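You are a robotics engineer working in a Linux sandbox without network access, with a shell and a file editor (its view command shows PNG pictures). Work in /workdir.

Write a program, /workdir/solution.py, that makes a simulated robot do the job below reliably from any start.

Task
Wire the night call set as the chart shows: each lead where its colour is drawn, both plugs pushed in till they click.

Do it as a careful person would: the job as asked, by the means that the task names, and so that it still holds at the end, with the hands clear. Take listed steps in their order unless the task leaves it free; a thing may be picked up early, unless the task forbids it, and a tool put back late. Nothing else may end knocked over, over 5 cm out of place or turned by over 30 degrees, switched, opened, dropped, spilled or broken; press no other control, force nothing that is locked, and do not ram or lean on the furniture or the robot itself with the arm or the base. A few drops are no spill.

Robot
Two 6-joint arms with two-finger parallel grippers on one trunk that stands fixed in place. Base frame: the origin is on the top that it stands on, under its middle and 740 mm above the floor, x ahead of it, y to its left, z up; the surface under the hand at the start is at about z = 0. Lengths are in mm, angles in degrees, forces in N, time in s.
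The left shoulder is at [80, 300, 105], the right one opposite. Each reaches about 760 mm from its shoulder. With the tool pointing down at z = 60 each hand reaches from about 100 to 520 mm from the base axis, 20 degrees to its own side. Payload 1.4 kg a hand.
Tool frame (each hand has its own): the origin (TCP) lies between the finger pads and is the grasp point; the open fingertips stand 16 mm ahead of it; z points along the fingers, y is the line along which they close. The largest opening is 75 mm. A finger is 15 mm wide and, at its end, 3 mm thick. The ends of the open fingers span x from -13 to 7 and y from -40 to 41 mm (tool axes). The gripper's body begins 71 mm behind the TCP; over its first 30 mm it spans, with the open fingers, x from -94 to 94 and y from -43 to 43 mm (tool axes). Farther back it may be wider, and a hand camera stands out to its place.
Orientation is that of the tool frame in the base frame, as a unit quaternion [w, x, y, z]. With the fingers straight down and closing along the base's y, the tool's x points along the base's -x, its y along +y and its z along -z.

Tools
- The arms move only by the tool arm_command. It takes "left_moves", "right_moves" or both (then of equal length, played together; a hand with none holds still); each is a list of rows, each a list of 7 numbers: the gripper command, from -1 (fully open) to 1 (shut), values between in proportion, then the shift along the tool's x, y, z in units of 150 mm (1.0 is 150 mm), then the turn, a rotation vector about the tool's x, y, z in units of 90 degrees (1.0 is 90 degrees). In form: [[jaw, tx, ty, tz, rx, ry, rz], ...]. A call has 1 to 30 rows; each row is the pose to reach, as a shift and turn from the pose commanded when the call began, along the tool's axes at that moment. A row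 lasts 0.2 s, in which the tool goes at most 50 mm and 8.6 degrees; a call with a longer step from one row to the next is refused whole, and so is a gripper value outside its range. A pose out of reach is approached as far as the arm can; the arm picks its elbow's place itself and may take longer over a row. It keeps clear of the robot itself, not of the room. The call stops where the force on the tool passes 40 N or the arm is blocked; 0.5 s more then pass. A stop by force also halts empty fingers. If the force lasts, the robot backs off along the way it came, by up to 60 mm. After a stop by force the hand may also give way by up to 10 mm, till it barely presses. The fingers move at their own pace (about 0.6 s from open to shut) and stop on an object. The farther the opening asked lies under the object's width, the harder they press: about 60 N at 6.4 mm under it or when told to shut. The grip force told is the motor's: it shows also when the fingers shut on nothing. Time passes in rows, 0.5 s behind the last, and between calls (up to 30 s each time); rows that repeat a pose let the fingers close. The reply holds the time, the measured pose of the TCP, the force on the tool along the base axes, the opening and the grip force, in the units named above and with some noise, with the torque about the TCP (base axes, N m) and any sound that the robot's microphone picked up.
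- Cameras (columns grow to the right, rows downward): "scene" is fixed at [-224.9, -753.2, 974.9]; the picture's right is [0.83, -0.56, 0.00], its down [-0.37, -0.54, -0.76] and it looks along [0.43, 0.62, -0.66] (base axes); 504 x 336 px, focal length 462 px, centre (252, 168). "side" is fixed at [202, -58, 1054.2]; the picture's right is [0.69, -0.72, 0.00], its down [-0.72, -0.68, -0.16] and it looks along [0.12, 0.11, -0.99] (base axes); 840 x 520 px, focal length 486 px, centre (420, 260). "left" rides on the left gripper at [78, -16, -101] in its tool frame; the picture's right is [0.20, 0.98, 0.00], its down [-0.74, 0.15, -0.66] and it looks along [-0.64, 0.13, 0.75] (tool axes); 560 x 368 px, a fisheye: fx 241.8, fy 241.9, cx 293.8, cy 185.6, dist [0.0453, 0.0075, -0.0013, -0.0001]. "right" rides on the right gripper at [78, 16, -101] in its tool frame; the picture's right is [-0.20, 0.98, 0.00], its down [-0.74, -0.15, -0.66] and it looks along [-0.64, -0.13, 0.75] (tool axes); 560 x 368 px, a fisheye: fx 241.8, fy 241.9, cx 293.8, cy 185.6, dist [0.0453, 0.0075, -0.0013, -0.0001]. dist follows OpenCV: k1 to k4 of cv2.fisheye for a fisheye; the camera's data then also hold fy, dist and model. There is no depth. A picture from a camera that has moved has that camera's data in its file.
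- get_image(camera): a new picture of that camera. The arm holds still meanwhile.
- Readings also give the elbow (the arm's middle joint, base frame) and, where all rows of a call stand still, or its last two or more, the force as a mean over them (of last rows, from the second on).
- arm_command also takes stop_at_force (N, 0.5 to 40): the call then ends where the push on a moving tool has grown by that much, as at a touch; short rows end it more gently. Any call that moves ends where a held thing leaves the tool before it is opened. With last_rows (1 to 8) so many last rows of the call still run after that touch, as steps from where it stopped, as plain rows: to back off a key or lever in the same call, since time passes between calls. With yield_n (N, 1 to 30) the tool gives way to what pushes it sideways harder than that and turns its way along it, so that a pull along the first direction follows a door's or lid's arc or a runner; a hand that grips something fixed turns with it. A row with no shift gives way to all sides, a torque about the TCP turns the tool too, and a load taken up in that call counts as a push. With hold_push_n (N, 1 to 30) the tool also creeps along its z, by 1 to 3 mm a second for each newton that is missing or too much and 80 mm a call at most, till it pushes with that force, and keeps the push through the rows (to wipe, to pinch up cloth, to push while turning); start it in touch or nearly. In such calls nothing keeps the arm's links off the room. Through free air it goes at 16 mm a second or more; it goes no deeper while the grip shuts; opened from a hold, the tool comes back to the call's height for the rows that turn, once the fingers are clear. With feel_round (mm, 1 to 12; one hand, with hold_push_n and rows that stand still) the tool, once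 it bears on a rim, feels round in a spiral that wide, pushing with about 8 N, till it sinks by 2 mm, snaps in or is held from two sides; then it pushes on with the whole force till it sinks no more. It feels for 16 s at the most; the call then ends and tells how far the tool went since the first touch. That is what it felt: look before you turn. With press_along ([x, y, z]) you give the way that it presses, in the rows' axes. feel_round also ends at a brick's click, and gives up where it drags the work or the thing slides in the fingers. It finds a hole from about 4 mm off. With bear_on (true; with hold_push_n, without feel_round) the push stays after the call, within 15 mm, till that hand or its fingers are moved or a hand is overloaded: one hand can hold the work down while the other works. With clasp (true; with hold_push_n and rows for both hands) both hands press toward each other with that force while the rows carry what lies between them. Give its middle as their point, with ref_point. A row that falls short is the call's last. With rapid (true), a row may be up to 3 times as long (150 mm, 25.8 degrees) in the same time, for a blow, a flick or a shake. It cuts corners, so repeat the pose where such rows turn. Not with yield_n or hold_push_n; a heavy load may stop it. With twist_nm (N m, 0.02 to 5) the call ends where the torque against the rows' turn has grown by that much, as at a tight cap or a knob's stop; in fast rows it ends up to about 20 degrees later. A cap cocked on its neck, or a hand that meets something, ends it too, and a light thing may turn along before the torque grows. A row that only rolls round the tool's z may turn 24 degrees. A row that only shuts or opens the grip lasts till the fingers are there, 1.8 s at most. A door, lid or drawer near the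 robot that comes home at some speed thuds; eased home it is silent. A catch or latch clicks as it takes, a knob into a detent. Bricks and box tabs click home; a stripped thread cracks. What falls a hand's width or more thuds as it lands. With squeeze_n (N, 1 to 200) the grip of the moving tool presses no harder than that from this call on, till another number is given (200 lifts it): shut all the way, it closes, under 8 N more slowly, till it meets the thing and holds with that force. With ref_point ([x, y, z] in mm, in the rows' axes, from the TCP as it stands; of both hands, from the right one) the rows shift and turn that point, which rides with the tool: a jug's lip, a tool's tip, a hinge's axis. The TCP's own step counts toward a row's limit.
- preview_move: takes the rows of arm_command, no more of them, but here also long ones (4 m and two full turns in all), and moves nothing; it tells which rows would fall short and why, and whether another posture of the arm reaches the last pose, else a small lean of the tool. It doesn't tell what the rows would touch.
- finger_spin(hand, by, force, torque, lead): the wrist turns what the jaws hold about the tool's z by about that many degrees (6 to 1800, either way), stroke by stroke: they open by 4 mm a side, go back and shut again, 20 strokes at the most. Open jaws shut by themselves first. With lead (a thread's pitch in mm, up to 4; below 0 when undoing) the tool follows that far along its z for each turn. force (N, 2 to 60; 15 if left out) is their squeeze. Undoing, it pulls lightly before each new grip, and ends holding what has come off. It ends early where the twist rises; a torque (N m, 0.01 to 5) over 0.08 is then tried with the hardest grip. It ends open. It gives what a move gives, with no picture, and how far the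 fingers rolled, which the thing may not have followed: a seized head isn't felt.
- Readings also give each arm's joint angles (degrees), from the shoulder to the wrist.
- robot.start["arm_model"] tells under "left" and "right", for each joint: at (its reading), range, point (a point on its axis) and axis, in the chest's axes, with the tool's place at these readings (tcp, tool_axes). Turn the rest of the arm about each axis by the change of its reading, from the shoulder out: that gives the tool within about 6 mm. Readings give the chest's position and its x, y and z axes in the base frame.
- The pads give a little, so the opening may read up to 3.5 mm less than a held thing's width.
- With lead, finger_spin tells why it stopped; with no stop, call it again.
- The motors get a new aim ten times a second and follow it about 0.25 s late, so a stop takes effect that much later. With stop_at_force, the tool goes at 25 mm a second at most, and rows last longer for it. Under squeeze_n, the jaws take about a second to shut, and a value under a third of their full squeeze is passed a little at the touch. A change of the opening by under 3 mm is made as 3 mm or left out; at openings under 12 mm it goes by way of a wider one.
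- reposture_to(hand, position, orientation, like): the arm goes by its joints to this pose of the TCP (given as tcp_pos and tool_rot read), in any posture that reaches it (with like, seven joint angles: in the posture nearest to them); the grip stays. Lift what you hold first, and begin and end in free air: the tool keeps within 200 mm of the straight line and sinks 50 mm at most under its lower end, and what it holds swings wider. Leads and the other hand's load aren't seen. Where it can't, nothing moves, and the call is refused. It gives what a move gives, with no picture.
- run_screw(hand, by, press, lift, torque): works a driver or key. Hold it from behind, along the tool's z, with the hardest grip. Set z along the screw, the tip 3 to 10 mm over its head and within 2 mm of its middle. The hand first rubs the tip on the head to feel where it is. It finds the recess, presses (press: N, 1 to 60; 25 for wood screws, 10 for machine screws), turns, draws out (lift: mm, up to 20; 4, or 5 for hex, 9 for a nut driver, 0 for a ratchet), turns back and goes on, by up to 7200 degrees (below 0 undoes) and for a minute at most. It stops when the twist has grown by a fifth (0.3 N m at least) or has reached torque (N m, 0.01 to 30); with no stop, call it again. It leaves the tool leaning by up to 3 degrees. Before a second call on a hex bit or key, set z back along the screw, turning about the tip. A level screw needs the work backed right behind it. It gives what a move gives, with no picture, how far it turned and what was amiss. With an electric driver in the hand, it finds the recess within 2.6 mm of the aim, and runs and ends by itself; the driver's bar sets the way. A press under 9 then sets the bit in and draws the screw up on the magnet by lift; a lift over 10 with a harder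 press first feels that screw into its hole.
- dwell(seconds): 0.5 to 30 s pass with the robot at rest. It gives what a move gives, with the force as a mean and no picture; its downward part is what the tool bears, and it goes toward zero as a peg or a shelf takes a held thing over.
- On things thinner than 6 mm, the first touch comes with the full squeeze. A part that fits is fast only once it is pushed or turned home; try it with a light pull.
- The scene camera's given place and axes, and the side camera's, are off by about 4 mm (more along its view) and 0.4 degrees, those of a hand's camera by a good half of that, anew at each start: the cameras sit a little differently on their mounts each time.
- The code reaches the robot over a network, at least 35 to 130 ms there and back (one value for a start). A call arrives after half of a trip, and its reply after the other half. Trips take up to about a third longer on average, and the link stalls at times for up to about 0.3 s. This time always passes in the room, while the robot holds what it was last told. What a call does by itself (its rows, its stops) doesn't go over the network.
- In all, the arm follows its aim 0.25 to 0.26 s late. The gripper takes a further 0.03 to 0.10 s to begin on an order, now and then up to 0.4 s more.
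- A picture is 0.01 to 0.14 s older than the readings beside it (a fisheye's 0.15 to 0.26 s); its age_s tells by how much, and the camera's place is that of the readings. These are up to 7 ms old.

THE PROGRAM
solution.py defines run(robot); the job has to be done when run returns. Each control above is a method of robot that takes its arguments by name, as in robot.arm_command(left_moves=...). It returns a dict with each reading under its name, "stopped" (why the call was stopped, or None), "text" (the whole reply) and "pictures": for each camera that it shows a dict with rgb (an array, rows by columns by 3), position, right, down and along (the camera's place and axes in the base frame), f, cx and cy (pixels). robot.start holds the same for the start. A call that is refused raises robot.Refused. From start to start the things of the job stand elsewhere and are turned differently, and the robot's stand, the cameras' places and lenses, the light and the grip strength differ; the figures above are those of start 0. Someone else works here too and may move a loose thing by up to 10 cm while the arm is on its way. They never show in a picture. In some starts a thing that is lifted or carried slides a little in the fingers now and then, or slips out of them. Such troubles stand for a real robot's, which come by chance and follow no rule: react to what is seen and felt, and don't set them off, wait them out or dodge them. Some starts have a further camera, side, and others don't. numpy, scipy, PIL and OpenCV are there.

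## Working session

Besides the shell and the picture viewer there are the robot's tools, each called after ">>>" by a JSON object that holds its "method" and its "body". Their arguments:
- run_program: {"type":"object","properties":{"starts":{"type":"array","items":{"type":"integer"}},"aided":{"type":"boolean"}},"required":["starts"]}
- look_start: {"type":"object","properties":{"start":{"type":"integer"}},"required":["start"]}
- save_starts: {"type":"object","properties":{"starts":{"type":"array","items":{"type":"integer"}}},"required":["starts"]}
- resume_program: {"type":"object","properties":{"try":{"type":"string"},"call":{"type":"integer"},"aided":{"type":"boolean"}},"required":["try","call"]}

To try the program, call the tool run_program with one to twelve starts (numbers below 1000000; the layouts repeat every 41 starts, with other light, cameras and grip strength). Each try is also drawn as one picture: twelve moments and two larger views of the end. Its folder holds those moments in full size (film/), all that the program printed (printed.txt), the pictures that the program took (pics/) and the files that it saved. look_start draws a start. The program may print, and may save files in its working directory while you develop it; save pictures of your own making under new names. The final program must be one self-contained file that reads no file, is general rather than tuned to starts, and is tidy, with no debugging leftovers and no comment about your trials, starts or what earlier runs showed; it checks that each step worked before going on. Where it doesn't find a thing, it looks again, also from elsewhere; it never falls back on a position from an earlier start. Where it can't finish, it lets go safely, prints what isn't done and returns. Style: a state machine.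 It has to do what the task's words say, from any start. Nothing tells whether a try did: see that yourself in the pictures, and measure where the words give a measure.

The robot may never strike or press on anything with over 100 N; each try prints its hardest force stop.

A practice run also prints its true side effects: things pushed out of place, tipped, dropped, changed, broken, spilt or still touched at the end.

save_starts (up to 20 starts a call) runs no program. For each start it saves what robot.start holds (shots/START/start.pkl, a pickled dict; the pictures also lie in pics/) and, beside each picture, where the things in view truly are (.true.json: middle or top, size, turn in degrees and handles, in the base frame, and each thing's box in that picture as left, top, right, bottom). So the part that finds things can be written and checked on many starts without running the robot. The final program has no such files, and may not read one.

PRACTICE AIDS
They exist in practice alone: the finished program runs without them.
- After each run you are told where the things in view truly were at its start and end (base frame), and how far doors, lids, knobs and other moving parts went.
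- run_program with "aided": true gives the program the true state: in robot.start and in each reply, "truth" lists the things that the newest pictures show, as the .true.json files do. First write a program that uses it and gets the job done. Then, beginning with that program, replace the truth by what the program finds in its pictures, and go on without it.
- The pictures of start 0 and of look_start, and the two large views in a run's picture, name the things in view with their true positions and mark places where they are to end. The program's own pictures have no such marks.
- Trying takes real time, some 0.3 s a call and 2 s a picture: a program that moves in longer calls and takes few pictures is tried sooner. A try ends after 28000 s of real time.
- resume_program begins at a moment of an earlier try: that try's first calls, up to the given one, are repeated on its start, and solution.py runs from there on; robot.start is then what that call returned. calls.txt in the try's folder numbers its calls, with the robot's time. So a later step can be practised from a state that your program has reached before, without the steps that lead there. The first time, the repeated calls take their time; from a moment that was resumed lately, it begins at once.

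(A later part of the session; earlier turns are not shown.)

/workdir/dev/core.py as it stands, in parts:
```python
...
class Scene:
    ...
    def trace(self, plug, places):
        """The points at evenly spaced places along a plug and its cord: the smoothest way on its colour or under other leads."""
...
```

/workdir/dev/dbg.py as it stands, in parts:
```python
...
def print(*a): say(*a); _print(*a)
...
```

>>> {"method": "run_program", "body": {"starts": [15,18,19,20,21,27], "aided": true}}

```text
start 15: the program ran to its end; ended at 866 s after 638 calls; force stops 0; side effects: none; picture: runs/027_start15/film.png
truly, at the start (base frame, mm): black lead middle [247.0, 101.0, 4.0]; black plug middle [363.0, 95.0, 6.0], turned -109.0 degrees; black plug middle [343.0, 32.0, 6.0], turned -114.0 degrees; blue lead middle [283.0, -102.0, 3.0]; blue plug middle [387.0, -28.0, 8.0], turned -70.0 degrees; blue plug middle [410.0, -93.0, 8.0], turned -70.0 degrees; red lead middle [222.0, 173.0, 3.0]; red plug middle [337.0, 244.0, 8.0], turned -71.0 degrees; red plug middle [341.0, 180.0, 8.0], turned -68.0 degrees; green lead middle [305.0, 460.0, 2.0]; green plug middle [421.0, 428.0, 6.0], turned -122.0 degrees; green plug middle [385.0, 370.0, 6.0], turned -122.0 degrees; yellow lead middle [215.0, -275.0, 2.0]; yellow plug middle [294.0, -184.0, 6.0], turned -57.0 degrees; yellow plug middle [330.0, -241.0, 6.0], turned -57.0 degrees
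truly, at the end (base frame, mm): black lead middle [365.0, 242.0, 27.0]; black plug middle [460.0, 365.0, 42.0], turned -89.0 degrees; black plug middle [460.0, 125.0, 42.0], turned -91.0 degrees; blue lead middle [350.0, 211.0, 22.0]; blue plug middle [470.0, 260.0, 42.0], turned -90.0 degrees; blue plug middle [470.0, 168.0, 42.0], turned -90.0 degrees; red lead middle [350.0, -2.0, 23.0]; red plug middle [470.0, 36.0, 42.0], turned -90.0 degrees; red plug middle [470.0, -55.0, 42.0], turned -90.0 degrees; green lead middle [361.0, -27.0, 25.0]; green plug middle [462.0, 80.0, 42.0], turned -89.0 degrees; green plug middle [462.0, -139.0, 42.0], turned -90.0 degrees; yellow lead middle [349.0, -222.0, 24.0]; yellow plug middle [462.0, -181.0, 42.0], turned -90.0 degrees; yellow plug middle [462.0, -265.0, 42.0], turned -90.0 degrees
All five leads are wired as the chart shows.
FILLED [0, 1, 2, 3, 4, 5, 6, 7, 8, 9] troubles 0 rounds 14

start 18: the program ran to its end; ended at 815 s after 610 calls; force stops 0; side effects: none; picture: runs/027_start18/film.png
truly, at the start (base frame, mm): black lead middle [260.0, 29.0, 2.0]; black plug middle [364.0, 84.0, 6.0], turned -79.0 degrees; black plug middle [377.0, 17.0, 6.0], turned -79.0 degrees; blue lead middle [277.0, -89.0, 3.0]; blue plug middle [398.0, -49.0, 8.0], turned -87.0 degrees; blue plug middle [401.0, -117.0, 8.0], turned -88.0 degrees; red lead middle [287.0, 143.0, 3.0]; red plug middle [400.0, 203.0, 8.0], turned -78.0 degrees; red plug middle [415.0, 137.0, 8.0], turned -78.0 degrees; green lead middle [302.0, 351.0, 2.0]; green plug middle [418.0, 320.0, 6.0], turned -122.0 degrees; green plug middle [382.0, 262.0, 6.0], turned -122.0 degrees; yellow lead middle [314.0, -275.0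, 2.0]; yellow plug middle [432.0, -249.0, 6.0], turned -94.0 degrees; yellow plug middle [427.0, -317.0, 6.0], turned -94.0 degrees
truly, at the end (base frame, mm): black lead middle [365.0, 242.0, 28.0]; black plug middle [460.0, 365.0, 43.0], turned -87.0 degrees; black plug middle [460.0, 124.0, 42.0], turned -91.0 degrees; blue lead middle [350.0, 211.0, 21.0]; blue plug middle [470.0, 260.0, 42.0], turned -90.0 degrees; blue plug middle [470.0, 168.0, 42.0], turned -90.0 degrees; red lead middle [350.0, -14.0, 22.0]; red plug middle [470.0, 36.0, 42.0], turned -90.0 degrees; red plug middle [470.0, -55.0, 42.0], turned -90.0 degrees; green lead middle [361.0, -31.0, 27.0]; green plug middle [462.0, 80.0, 42.0], turned -90.0 degrees; green plug middle [462.0, -139.0, 42.0], turned -90.0 degrees; yellow lead middle [349.0, -221.0, 24.0]; yellow plug middle [462.0, -181.0, 42.0], turned -91.0 degrees; yellow plug middle [462.0, -265.0, 42.0], turned -90.0 degrees
All five leads are wired as the chart shows.
FILLED [0, 1, 2, 3, 4, 5, 6, 7, 8, 9] troubles 0 rounds 13

start 19: the program ran to its end; ended at 912 s after 651 calls; force stops 0; side effects: none; picture: runs/027_start19/film.png
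truly, at the start (base frame, mm): black lead middle [319.0, 92.0, 2.0]; black plug middle [434.0, 120.0, 6.0], turned -93.0 degrees; black plug middle [430.0, 52.0, 6.0], turned -93.0 degrees; blue lead middle [166.0, -13.0, 3.0]; blue plug middle [281.0, 42.0, 8.0], turned -80.0 degrees; blue plug middle [293.0, -25.0, 8.0], turned -80.0 degrees; red lead middle [223.0, 178.0, 3.0]; red plug middle [342.0, 226.0, 8.0], turned -83.0 degrees; red plug middle [349.0, 158.0, 8.0], turned -83.0 degrees; green lead middle [304.0, 417.0, 2.0]; green plug middle [424.0, 416.0, 6.0], turned -107.0 degrees; green plug middle [405.0, 351.0, 6.0], turned -107.0 degrees; yellow lead middle [300.0, -141.0, 2.0]; yellow plug middle [411.0, -96.0, 6.0], turned -84.0 degrees; yellow plug middle [418.0, -164.0, 6.0], turned -85.0 degrees
truly, at the end (base frame, mm): black lead middle [366.0, 241.0, 26.0]; black plug middle [460.0, 365.0, 42.0], turned -89.0 degrees; black plug middle [460.0, 124.0, 42.0], turned -91.0 degrees; blue lead middle [350.0, 205.0, 22.0]; blue plug middle [470.0, 260.0, 42.0], turned -90.0 degrees; blue plug middle [469.0, 168.0, 42.0], turned -90.0 degrees; red lead middle [350.0, -12.0, 21.0]; red plug middle [470.0, 36.0, 42.0], turned -90.0 degrees; red plug middle [470.0, -55.0, 42.0], turned -90.0 degrees; green lead middle [360.0, -28.0, 28.0]; green plug middle [462.0, 80.0, 42.0], turned -89.0 degrees; green plug middle [462.0, -139.0, 42.0], turned -90.0 degrees; yellow lead middle [350.0, -221.0, 22.0]; yellow plug middle [462.0, -181.0, 42.0], turned -91.0 degrees; yellow plug middle [462.0, -265.0, 42.0], turned -90.0 degrees
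All five leads are wired as the chart shows.
FILLED [0, 1, 2, 3, 4, 5, 6, 7, 8, 9] troubles 0 rounds 14

start 20: the program ran to its end; ended at 854 s after 644 calls; force stops 0; side effects: none; picture: runs/027_start20/film.png
truly, at the start (base frame, mm): black lead middle [304.0, -53.0, 3.0]; black plug middle [413.0, -8.0, 6.0], turned -82.0 degrees; black plug middle [419.0, -75.0, 6.0], turned -84.0 degrees; blue lead middle [199.0, -57.0, 3.0]; blue plug middle [326.0, -52.0, 8.0], turned -103.0 degrees; blue plug middle [313.0, -117.0, 8.0], turned -101.0 degrees; red lead middle [239.0, 133.0, 3.0]; red plug middle [348.0, 201.0, 8.0], turned -73.0 degrees; red plug middle [367.0, 136.0, 8.0], turned -74.0 degrees; green lead middle [261.0, 270.0, 2.0]; green plug middle [335.0, 364.0, 6.0], turned -55.0 degrees; green plug middle [374.0, 308.0, 6.0], turned -55.0 degrees; yellow lead middle [300.0, -324.0, 2.0]; yellow plug middle [385.0, -239.0, 6.0], turned -61.0 degrees; yellow plug middle [418.0, -299.0, 6.0], turned -61.0 degrees
truly, at the end (base frame, mm): black lead middle [365.0, 241.0, 26.0]; black plug middle [459.0, 365.0, 42.0], turned -90.0 degrees; black plug middle [460.0, 125.0, 42.0], turned -91.0 degrees; blue lead middle [350.0, 206.0, 23.0]; blue plug middle [470.0, 260.0, 42.0], turned -90.0 degrees; blue plug middle [470.0, 168.0, 42.0], turned -90.0 degrees; red lead middle [357.0, -19.0, 34.0]; red plug middle [470.0, 36.0, 42.0], turned -90.0 degrees; red plug middle [470.0, -55.0, 42.0], turned -90.0 degrees; green lead middle [360.0, -34.0, 42.0]; green plug middle [462.0, 80.0, 42.0], turned -90.0 degrees; green plug middle [462.0, -139.0, 42.0], turned -90.0 degrees; yellow lead middle [350.0, -215.0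, 25.0]; yellow plug middle [462.0, -181.0, 42.0], turned -90.0 degrees; yellow plug middle [462.0, -265.0, 42.0], turned -90.0 degrees
All five leads are wired as the chart shows.
FILLED [0, 1, 2, 3, 4, 5, 6, 7, 8, 9] troubles 0 rounds 14

start 21: the program ran to its end; ended at 808 s after 601 calls; force stops 0; side effects: none; picture: runs/027_start21/film.png
truly, at the start (base frame, mm): black lead middle [317.0, 139.0, 2.0]; black plug middle [392.0, 229.0, 6.0], turned -57.0 degrees; black plug middle [430.0, 172.0, 6.0], turned -57.0 degrees; blue lead middle [183.0, 73.0, 3.0]; blue plug middle [310.0, 65.0, 8.0], turned -106.0 degrees; blue plug middle [288.0, 2.0, 8.0], turned -109.0 degrees; red lead middle [206.0, 318.0, 4.0]; red plug middle [329.0, 301.0, 8.0], turned -113.0 degrees; red plug middle [309.0, 241.0, 8.0], turned -113.0 degrees; green lead middle [287.0, 368.0, 2.0]; green plug middle [392.0, 427.0, 6.0], turned -77.0 degrees; green plug middle [407.0, 361.0, 6.0], turned -77.0 degrees; yellow lead middle [243.0, -169.0, 2.0]; yellow plug middle [320.0, -77.0, 6.0], turned -56.0 degrees; yellow plug middle [358.0, -133.0, 6.0], turned -56.0 degrees
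truly, at the end (base frame, mm): black lead middle [366.0, 343.0, 27.0]; black plug middle [460.0, 465.0, 43.0], turned -88.0 degrees; black plug middle [460.0, 224.0, 42.0], turned -91.0 degrees; blue lead middle [350.0, 306.0, 22.0]; blue plug middle [470.0, 360.0, 42.0], turned -90.0 degrees; blue plug middle [470.0, 268.0, 42.0], turned -90.0 degrees; red lead middle [350.0, 80.0, 22.0]; red plug middle [469.0, 136.0, 42.0], turned -90.0 degrees; red plug middle [470.0, 45.0, 42.0], turned -90.0 degrees; green lead middle [361.0, 68.0, 28.0]; green plug middle [462.0, 180.0, 42.0], turned -89.0 degrees; green plug middle [462.0, -39.0, 42.0], turned -90.0 degrees; yellow lead middle [349.0, -122.0, 25.0]; yellow plug middle [462.0, -81.0, 42.0], turned -90.0 degrees; yellow plug middle [462.0, -165.0, 42.0], turned -90.0 degrees
All five leads are wired as the chart shows.
FILLED [0, 1, 2, 3, 4, 5, 6, 7, 8, 9] troubles 0 rounds 13

start 27: the program ran to its end; ended at 952 s after 678 calls; force stops 0; side effects: none; picture: runs/027_start27/film.png
truly, at the start (base frame, mm): black lead middle [262.0, 73.0, 2.0]; black plug middle [377.0, 98.0, 6.0], turned -95.0 degrees; black plug middle [372.0, 30.0, 6.0], turned -95.0 degrees; blue lead middle [238.0, -75.0, 3.0]; blue plug middle [354.0, -22.0, 8.0], turned -81.0 degrees; blue plug middle [365.0, -90.0, 8.0], turned -81.0 degrees; red lead middle [236.0, 225.0, 3.0]; red plug middle [337.0, 304.0, 8.0], turned -68.0 degrees; red plug middle [363.0, 241.0, 8.0], turned -68.0 degrees; green lead middle [239.0, 372.0, 2.0]; green plug middle [340.0, 437.0, 6.0], turned -74.0 degrees; green plug middle [359.0, 372.0, 6.0], turned -74.0 degrees; yellow lead middle [201.0, -216.0, 2.0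]; yellow plug middle [282.0, -128.0, 6.0], turned -59.0 degrees; yellow plug middle [317.0, -186.0, 6.0], turned -59.0 degrees
truly, at the end (base frame, mm): black lead middle [315.0, 292.0, 27.0]; black plug middle [410.0, 415.0, 42.0], turned -90.0 degrees; black plug middle [410.0, 175.0, 42.0], turned -91.0 degrees; blue lead middle [299.0, 260.0, 22.0]; blue plug middle [420.0, 310.0, 42.0], turned -90.0 degrees; blue plug middle [419.0, 218.0, 42.0], turned -90.0 degrees; red lead middle [300.0, 33.0, 21.0]; red plug middle [420.0, 86.0, 42.0], turned -90.0 degrees; red plug middle [420.0, -5.0, 42.0], turned -90.0 degrees; green lead middle [311.0, 22.0, 27.0]; green plug middle [412.0, 130.0, 42.0], turned -90.0 degrees; green plug middle [412.0, -89.0, 42.0], turned -90.0 degrees; yellow lead middle [299.0, -170.0, 25.0]; yellow plug middle [412.0, -131.0, 42.0], turned -91.0 degrees; yellow plug middle [412.0, -215.0, 42.0], turned -90.0 degrees
All five leads are wired as the chart shows.
FILLED [0, 1, 2, 3, 4, 5, 6, 7, 8, 9] troubles 0 rounds 15
```

View /workdir/runs/027_start20/film.png

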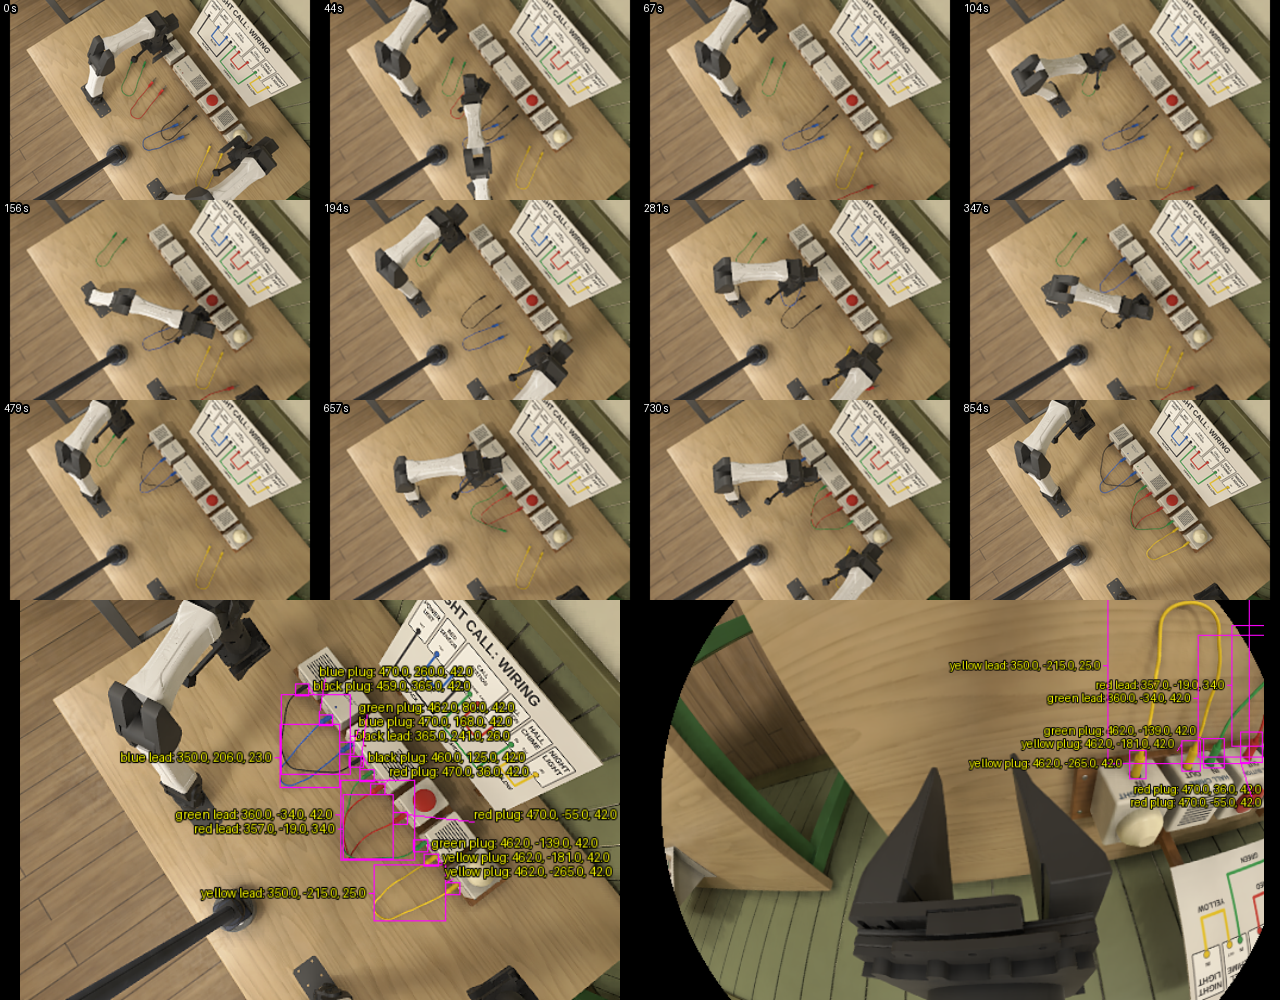

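```bash
cd /workdir/dev; for s in 15 18 19 20 21 27; do echo == $s; grep -c . ../runs/027_start$s/trace.txt; grep -E '!!|trouble|regrip|withdraw' ../runs/027_start$s/trace.txt | head; grep -c 'inspect: ' ../runs/027_start$s/trace.txt; done
```

```text
== 15
251
FILLED [0, 1, 2, 3, 4, 5, 6, 7, 8, 9] troubles 0 rounds 14
10
== 18
249
FILLED [0, 1, 2, 3, 4, 5, 6, 7, 8, 9] troubles 0 rounds 13
10
== 19
258
FILLED [0, 1, 2, 3, 4, 5, 6, 7, 8, 9] troubles 0 rounds 14
10
== 20
255
FILLED [0, 1, 2, 3, 4, 5, 6, 7, 8, 9] troubles 0 rounds 14
10
== 21
245
FILLED [0, 1, 2, 3, 4, 5, 6, 7, 8, 9] troubles 0 rounds 13
10
== 27
263
FILLED [0, 1, 2, 3, 4, 5, 6, 7, 8, 9] troubles 0 rounds 15
10
```

>>> {"method": "run_program", "body": {"starts": [22,23,24,25,26,28], "aided": true}}

```text
start 22: the program ran to its end; ended at 899 s after 673 calls; force stops 0; side effects: none; picture: runs/028_start22/film.png
truly, at the start (base frame, mm): black lead middle [205.0, 120.0, 4.0]; black plug middle [323.0, 128.0, 6.0], turned -102.0 degrees; black plug middle [307.0, 61.0, 6.0], turned -104.0 degrees; blue lead middle [217.0, -69.0, 3.0]; blue plug middle [336.0, -22.0, 8.0], turned -84.0 degrees; blue plug middle [343.0, -90.0, 8.0], turned -84.0 degrees; red lead middle [277.0, 145.0, 3.0]; red plug middle [396.0, 192.0, 8.0], turned -84.0 degrees; red plug middle [403.0, 124.0, 8.0], turned -84.0 degrees; green lead middle [243.0, 350.0, 2.0]; green plug middle [356.0, 389.0, 6.0], turned -87.0 degrees; green plug middle [359.0, 321.0, 6.0], turned -87.0 degrees; yellow lead middle [293.0, -210.0, 2.0]; yellow plug middle [406.0, -250.0, 6.0], turned -126.0 degrees; yellow plug middle [366.0, -305.0, 6.0], turned -126.0 degrees
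truly, at the end (base frame, mm): black lead middle [365.0, 243.0, 28.0]; black plug middle [460.0, 365.0, 43.0], turned -88.0 degrees; black plug middle [460.0, 125.0, 42.0], turned -91.0 degrees; blue lead middle [350.0, 211.0, 21.0]; blue plug middle [470.0, 260.0, 42.0], turned -90.0 degrees; blue plug middle [470.0, 168.0, 42.0], turned -90.0 degrees; red lead middle [356.0, -17.0, 35.0]; red plug middle [470.0, 36.0, 42.0], turned -90.0 degrees; red plug middle [469.0, -55.0, 42.0], turned -90.0 degrees; green lead middle [359.0, -33.0, 43.0]; green plug middle [461.0, 80.0, 42.0], turned -89.0 degrees; green plug middle [462.0, -139.0, 42.0], turned -91.0 degrees; yellow lead middle [349.0, -221.0, 24.0]; yellow plug middle [462.0, -181.0, 42.0], turned -90.0 degrees; yellow plug middle [462.0, -265.0, 42.0], turned -90.0 degrees
All five leads are wired as the chart shows.
FILLED [0, 1, 2, 3, 4, 5, 6, 7, 8, 9] troubles 0 rounds 15

start 23: the program ran to its end; ended at 820 s after 629 calls; force stops 0; side effects: none; picture: runs/028_start23/film.png
truly, at the start (base frame, mm): black lead middle [241.0, 0.0, 2.0]; black plug middle [349.0, 47.0, 6.0], turned -83.0 degrees; black plug middle [357.0, -20.0, 6.0], turned -83.0 degrees; blue lead middle [233.0, -96.0, 3.0]; blue plug middle [358.0, -68.0, 8.0], turned -93.0 degrees; blue plug middle [354.0, -136.0, 8.0], turned -93.0 degrees; red lead middle [263.0, 119.0, 3.0]; red plug middle [347.0, 216.0, 8.0], turned -56.0 degrees; red plug middle [385.0, 159.0, 8.0], turned -56.0 degrees; green lead middle [197.0, 301.0, 2.0]; green plug middle [313.0, 331.0, 6.0], turned -92.0 degrees; green plug middle [311.0, 263.0, 6.0], turned -92.0 degrees; yellow lead middle [249.0, -231.0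, 2.0]; yellow plug middle [369.0, -224.0, 6.0], turned -103.0 degrees; yellow plug middle [353.0, -291.0, 6.0], turned -103.0 degrees
truly, at the end (base frame, mm): black lead middle [366.0, 243.0, 28.0]; black plug middle [460.0, 365.0, 43.0], turned -88.0 degrees; black plug middle [460.0, 124.0, 42.0], turned -91.0 degrees; blue lead middle [349.0, 211.0, 22.0]; blue plug middle [469.0, 260.0, 42.0], turned -90.0 degrees; blue plug middle [470.0, 168.0, 42.0], turned -90.0 degrees; red lead middle [350.0, -8.0, 19.0]; red plug middle [470.0, 36.0, 42.0], turned -90.0 degrees; red plug middle [470.0, -55.0, 42.0], turned -90.0 degrees; green lead middle [361.0, -31.0, 25.0]; green plug middle [462.0, 80.0, 42.0], turned -90.0 degrees; green plug middle [462.0, -139.0, 42.0], turned -90.0 degrees; yellow lead middle [350.0, -216.0, 26.0]; yellow plug middle [462.0, -181.0, 42.0], turned -90.0 degrees; yellow plug middle [462.0, -265.0, 42.0], turned -91.0 degrees
All five leads are wired as the chart shows.
FILLED [0, 1, 2, 3, 4, 5, 6, 7, 8, 9] troubles 0 rounds 13

start 24: the program ran to its end; ended at 973 s after 703 calls; force stops 0; side effects: none; picture: runs/028_start24/film.png
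truly, at the start (base frame, mm): black lead middle [305.0, -14.0, 3.0]; black plug middle [424.0, 8.0, 6.0], turned -91.0 degrees; black plug middle [409.0, -54.0, 6.0], turned -96.0 degrees; blue lead middle [300.0, -88.0, 4.0]; blue plug middle [412.0, -145.0, 7.0], turned -128.0 degrees; blue plug middle [377.0, -190.0, 8.0], turned -133.0 degrees; red lead middle [262.0, 154.0, 3.0]; red plug middle [389.0, 171.0, 8.0], turned -98.0 degrees; red plug middle [380.0, 103.0, 8.0], turned -98.0 degrees; green lead middle [184.0, 260.0, 2.0]; green plug middle [302.0, 283.0, 6.0], turned -96.0 degrees; green plug middle [295.0, 215.0, 6.0], turned -96.0 degrees; yellow lead middle [221.0, -319.0, 2.0]; yellow plug middle [329.0, -267.0, 6.0], turned -81.0 degrees; yellow plug middle [340.0, -335.0, 6.0], turned -81.0 degrees
truly, at the end (base frame, mm): black lead middle [369.0, 194.0, 26.0]; black plug middle [460.0, 315.0, 42.0], turned -90.0 degrees; black plug middle [460.0, 74.0, 42.0], turned -91.0 degrees; blue lead middle [350.0, 162.0, 21.0]; blue plug middle [470.0, 210.0, 42.0], turned -90.0 degrees; blue plug middle [470.0, 118.0, 42.0], turned -89.0 degrees; red lead middle [350.0, -58.0, 20.0]; red plug middle [470.0, -14.0, 42.0], turned -90.0 degrees; red plug middle [470.0, -105.0, 42.0], turned -90.0 degrees; green lead middle [361.0, -78.0, 25.0]; green plug middle [462.0, 30.0, 42.0], turned -90.0 degrees; green plug middle [462.0, -189.0, 42.0], turned -90.0 degrees; yellow lead middle [349.0, -266.0, 25.0]; yellow plug middle [462.0, -231.0, 42.0], turned -90.0 degrees; yellow plug middle [462.0, -315.0, 42.0], turned -90.0 degrees
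All five leads are wired as the chart shows.
FILLED [0, 1, 2, 3, 4, 5, 6, 7, 8, 9] troubles 0 rounds 16

start 25: the program ran to its end; ended at 824 s after 610 calls; force stops 0; side effects: none; picture: runs/028_start25/film.png
truly, at the start (base frame, mm): black lead middle [318.0, -16.0, 2.0]; black plug middle [426.0, 3.0, 6.0], turned -87.0 degrees; black plug middle [430.0, -65.0, 6.0], turned -87.0 degrees; blue lead middle [227.0, -68.0, 3.0]; blue plug middle [354.0, -64.0, 8.0], turned -103.0 degrees; blue plug middle [339.0, -130.0, 8.0], turned -103.0 degrees; red lead middle [211.0, 130.0, 3.0]; red plug middle [319.0, 199.0, 8.0], turned -73.0 degrees; red plug middle [339.0, 134.0, 8.0], turned -73.0 degrees; green lead middle [261.0, 322.0, 2.0]; green plug middle [375.0, 359.0, 6.0], turned -88.0 degrees; green plug middle [376.0, 291.0, 6.0], turned -88.0 degrees; yellow lead middle [303.0, -291.0, 2.0]; yellow plug middle [414.0, -246.0, 6.0], turned -84.0 degrees; yellow plug middle [421.0, -314.0, 6.0], turned -84.0 degrees
truly, at the end (base frame, mm): black lead middle [367.0, 249.0, 24.0]; black plug middle [460.0, 365.0, 42.0], turned -89.0 degrees; black plug middle [460.0, 124.0, 42.0], turned -90.0 degrees; blue lead middle [350.0, 216.0, 19.0]; blue plug middle [470.0, 260.0, 42.0], turned -90.0 degrees; blue plug middle [470.0, 168.0, 42.0], turned -90.0 degrees; red lead middle [357.0, -19.0, 33.0]; red plug middle [470.0, 36.0, 42.0], turned -90.0 degrees; red plug middle [470.0, -55.0, 42.0], turned -90.0 degrees; green lead middle [360.0, -33.0, 43.0]; green plug middle [462.0, 80.0, 42.0], turned -89.0 degrees; green plug middle [462.0, -139.0, 42.0], turned -91.0 degrees; yellow lead middle [350.0, -215.0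, 25.0]; yellow plug middle [462.0, -181.0, 42.0], turned -90.0 degrees; yellow plug middle [462.0, -265.0, 42.0], turned -91.0 degrees
All five leads are wired as the chart shows.
FILLED [0, 1, 2, 3, 4, 5, 6, 7, 8, 9] troubles 0 rounds 13

start 26: the program ran to its end; ended at 882 s after 631 calls; force stops 0; side effects: none; picture: runs/028_start26/film.png
truly, at the start (base frame, mm): black lead middle [302.0, -33.0, 3.0]; black plug middle [386.0, 50.0, 6.0], turned -62.0 degrees; black plug middle [417.0, -10.0, 6.0], turned -62.0 degrees; blue lead middle [259.0, -86.0, 3.0]; blue plug middle [387.0, -96.0, 8.0], turned -109.0 degrees; blue plug middle [362.0, -162.0, 8.0], turned -112.0 degrees; red lead middle [224.0, 168.0, 3.0]; red plug middle [352.0, 168.0, 8.0], turned -106.0 degrees; red plug middle [333.0, 102.0, 8.0], turned -106.0 degrees; green lead middle [272.0, 300.0, 2.0]; green plug middle [380.0, 351.0, 6.0], turned -81.0 degrees; green plug middle [391.0, 283.0, 6.0], turned -81.0 degrees; yellow lead middle [282.0, -368.0, 2.0]; yellow plug middle [376.0, -293.0, 6.0], turned -68.0 degrees; yellow plug middle [401.0, -356.0, 6.0], turned -68.0 degrees
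truly, at the end (base frame, mm): black lead middle [366.0, 193.0, 27.0]; black plug middle [460.0, 315.0, 42.0], turned -89.0 degrees; black plug middle [460.0, 74.0, 43.0], turned -90.0 degrees; blue lead middle [350.0, 159.0, 22.0]; blue plug middle [470.0, 210.0, 42.0], turned -90.0 degrees; blue plug middle [469.0, 118.0, 42.0], turned -90.0 degrees; red lead middle [350.0, -57.0, 19.0]; red plug middle [470.0, -14.0, 42.0], turned -90.0 degrees; red plug middle [469.0, -105.0, 42.0], turned -90.0 degrees; green lead middle [362.0, -82.0, 25.0]; green plug middle [462.0, 30.0, 42.0], turned -90.0 degrees; green plug middle [462.0, -189.0, 42.0], turned -89.0 degrees; yellow lead middle [350.0, -265.0, 25.0]; yellow plug middle [462.0, -231.0, 42.0], turned -90.0 degrees; yellow plug middle [462.0, -315.0, 42.0], turned -91.0 degrees
All five leads are wired as the chart shows.
FILLED [0, 1, 2, 3, 4, 5, 6, 7, 8, 9] troubles 0 rounds 14

start 28: the program ran to its end; ended at 844 s after 641 calls; force stops 0; side effects: none; picture: runs/028_start28/film.png
truly, at the start (base frame, mm): black lead middle [287.0, 72.0, 3.0]; black plug middle [403.0, 77.0, 6.0], turned -101.0 degrees; black plug middle [390.0, 16.0, 6.0], turned -104.0 degrees; blue lead middle [218.0, -23.0, 3.0]; blue plug middle [345.0, -34.0, 8.0], turned -111.0 degrees; blue plug middle [321.0, -98.0, 8.0], turned -111.0 degrees; red lead middle [244.0, 120.0, 3.0]; red plug middle [343.0, 201.0, 8.0], turned -66.0 degrees; red plug middle [369.0, 141.0, 8.0], turned -67.0 degrees; green lead middle [311.0, 417.0, 2.0]; green plug middle [430.0, 429.0, 6.0], turned -101.0 degrees; green plug middle [417.0, 362.0, 6.0], turned -101.0 degrees; yellow lead middle [194.0, -252.0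, 2.0]; yellow plug middle [309.0, -217.0, 6.0], turned -90.0 degrees; yellow plug middle [309.0, -285.0, 6.0], turned -90.0 degrees
truly, at the end (base frame, mm): black lead middle [365.0, 243.0, 27.0]; black plug middle [460.0, 365.0, 43.0], turned -89.0 degrees; black plug middle [460.0, 125.0, 42.0], turned -91.0 degrees; blue lead middle [350.0, 205.0, 23.0]; blue plug middle [470.0, 260.0, 42.0], turned -90.0 degrees; blue plug middle [470.0, 168.0, 42.0], turned -90.0 degrees; red lead middle [357.0, -17.0, 35.0]; red plug middle [469.0, 36.0, 42.0], turned -90.0 degrees; red plug middle [469.0, -55.0, 42.0], turned -90.0 degrees; green lead middle [360.0, -34.0, 43.0]; green plug middle [462.0, 80.0, 42.0], turned -90.0 degrees; green plug middle [462.0, -139.0, 42.0], turned -90.0 degrees; yellow lead middle [349.0, -216.0, 26.0]; yellow plug middle [462.0, -181.0, 42.0], turned -90.0 degrees; yellow plug middle [462.0, -265.0, 42.0], turned -91.0 degrees
All five leads are wired as the chart shows.
FILLED [0, 1, 2, 3, 4, 5, 6, 7, 8, 9] troubles 0 rounds 14
```

```bash
cd /workdir/dev; nproc; cat > t60.py <<'E'
import re,glob,numpy as np
for f in sorted(glob.glob('../runs/02[4578]_*/trace.txt')):
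    g=None; out=[]
    for l in open(f):
        m=re.search(r'(grip|inspect): held \[([^\]]*)\] w ([\d.]+)',l)
        if m:
            v=np.array(m.group(2).split(),float)
            if m.group(1)=='grip': g=v
            elif g is not None:
                d=v-g; out.append('%.0f/%.0f/%.0f'%(d[0],d[2],d[4])); g=None
    print(f.split('/')[2],' '.join(out))
E
python3 t60.py; grep -h -i -E 'slip|slid|moved' ../runs/02*/printed.txt ../runs/02*/calls.txt 2>/dev/null | head; ls ../runs/028_start28; head -5 ../runs/028_start28/calls.txt | cut -c1-200
```

```text
2
024_start0 -2/2/0 -1/1/0 -1/1/-2 -0/-0/-3 -0/1/0 0/0/0 2/-0/-0 -1/0/0 1/1/-0 2/0/-1
024_start1 -1/0/1 -0/-0/0 -0/1/2 3/0/-3 -0/0/1 1/-0/-0 1/-0/0 0/0/0 2/0/1 1/0/0
024_start3 -1/0/1 -0/0/0 0/0/-2 0/2/5 1/-0/0 -0/0/0 1/0/0 -2/1/2 1/0/-0 1/0/-0
024_start4 0/1/0 0/0/-0 3/-0/2 -4/3/-0 0/1/2 0/0/1 0/0/0 -1/1/0 0/-0/0 1/0/0 1/1/-0
024_start6 -0/0/0 -0/-0/0 1/-0/-2 -0/1/1 0/0/0 1/-0/-0 -0/1/0 -2/2/3 -0/0/-0 1/0/-0
024_start8 7/1/-0 -1/1/0 0/0/-2 0/1/0 -3/2/1 -1/1/0 0/0/1 -1/1/0 1/-1/0 1/-1/0
025_start10 -1/0/0 -0/0/0 1/0/-2 -1/1/-2 2/-0/0 0/0/0 -5/4/-2 -0/1/0 2/0/0 1/-0/0
025_start11 -2/1/0 0/-0/-0 1/0/-2 1/1/0 -0/0/1 0/0/0 1/-1/-0 -0/1/-0 0/0/-0 1/0/0
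025_start12 -1/1/0 -0/0/0 1/0/-3 -0/1/1 -0/-0/0 0/1/1 3/-1/-0 -0/1/4 -9/3/7 -3/4/12 2/4/10
025_start14 -4/2/1 -0/0/0 0/1/-3 0/0/-1 1/0/0 0/0/0 0/0/0 -2/2/4 1/-0/-1 1/0/0
025_start7 -1/1/1 0/0/0 0/2/3 4/-0/-3 1/-0/2 1/0/1 2/0/0 -0/1/3 3/1/0 -1/1/0
025_start9 -1/0/0 0/0/0 1/0/-3 1/0/-1 2/-1/0 0/-0/0 -2/2/-1 0/0/0 2/1/-0 2/0/0
027_start15 -2/1/1 0/0/0 -1/2/-3 -0/1/0 0/0/0 1/0/0 1/0/0 -2/3/10 2/0/0 1/0/-1
027_start18 -1/0/0 1/-0/-1 1/0/-2 -1/0/-1 2/-0/-0 1/-0/-0 -3/2/-0 1/-0/0 0/0/0 0/1/0
027_start19 -2/2/0 -0/0/0 1/1/1 0/1/1 1/-1/0 -0/0/0 0/0/0 -0/1/1 1/0/0 1/0/2
027_start20 -2/1/0 -1/0/1 0/0/-3 1/1/1 -2/1/2 1/0/0 1/-0/0 0/1/-0 2/0/0 2/-1/0
027_start21 -2/2/0 -1/-0/0 1/-0/-2 -0/0/-2 1/0/0 -0/-0/-0 -5/4/-0 -1/0/0 2/0/0 2/0/0
027_start27 -1/0/0 -0/0/0 1/0/-2 -0/1/1 2/-0/-0 -0/0/0 0/1/-0 -1/2/8 1/1/-0 2/0/0
028_start22 -1/0/0 0/-0/-0 2/-0/-3 0/0/-3 -1/0/1 1/-0/0 -4/3/-2 -1/1/0 1/0/0 2/-0/0
028_start23 -1/1/0 0/-0/-0 0/1/-2 -0/-0/-3 1/-0/0 0/0/0 0/-0/-0 -1/1/-0 2/-0/0 2/-1/-0
028_start24 -1/0/0 -0/0/1 2/1/2 -2/4/12 2/-1/0 0/0/0 -2/2/-1 -0/1/0 1/1/-0 1/1/-0
028_start25 -2/1/1 -0/-0/-0 -1/0/-2 1/1/4 -0/0/1 0/0/-0 3/-2/-1 1/0/0 1/0/-0 1/0/0
028_start26 -2/1/2 -0/0/-0 -1/0/-2 3/0/-3 1/-1/-0 1/-0/0 -1/0/-1 -1/1/0 1/0/0 0/0/0
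028_start28 -1/1/0 -1/0/0 2/-1/-2 -0/0/-1 0/0/0 1/0/0 -1/1/-0 0/0/0 0/0/-1 1/0/0
calls.txt
film
film.png
log.pkl
pics
printed.txt
solution.py
trace.txt
1 2.4 s reposture_to
2 3.1 s reposture_to
3 5.3 s arm_command
4 5.3 s get_image
5 6.3 s get_image
```

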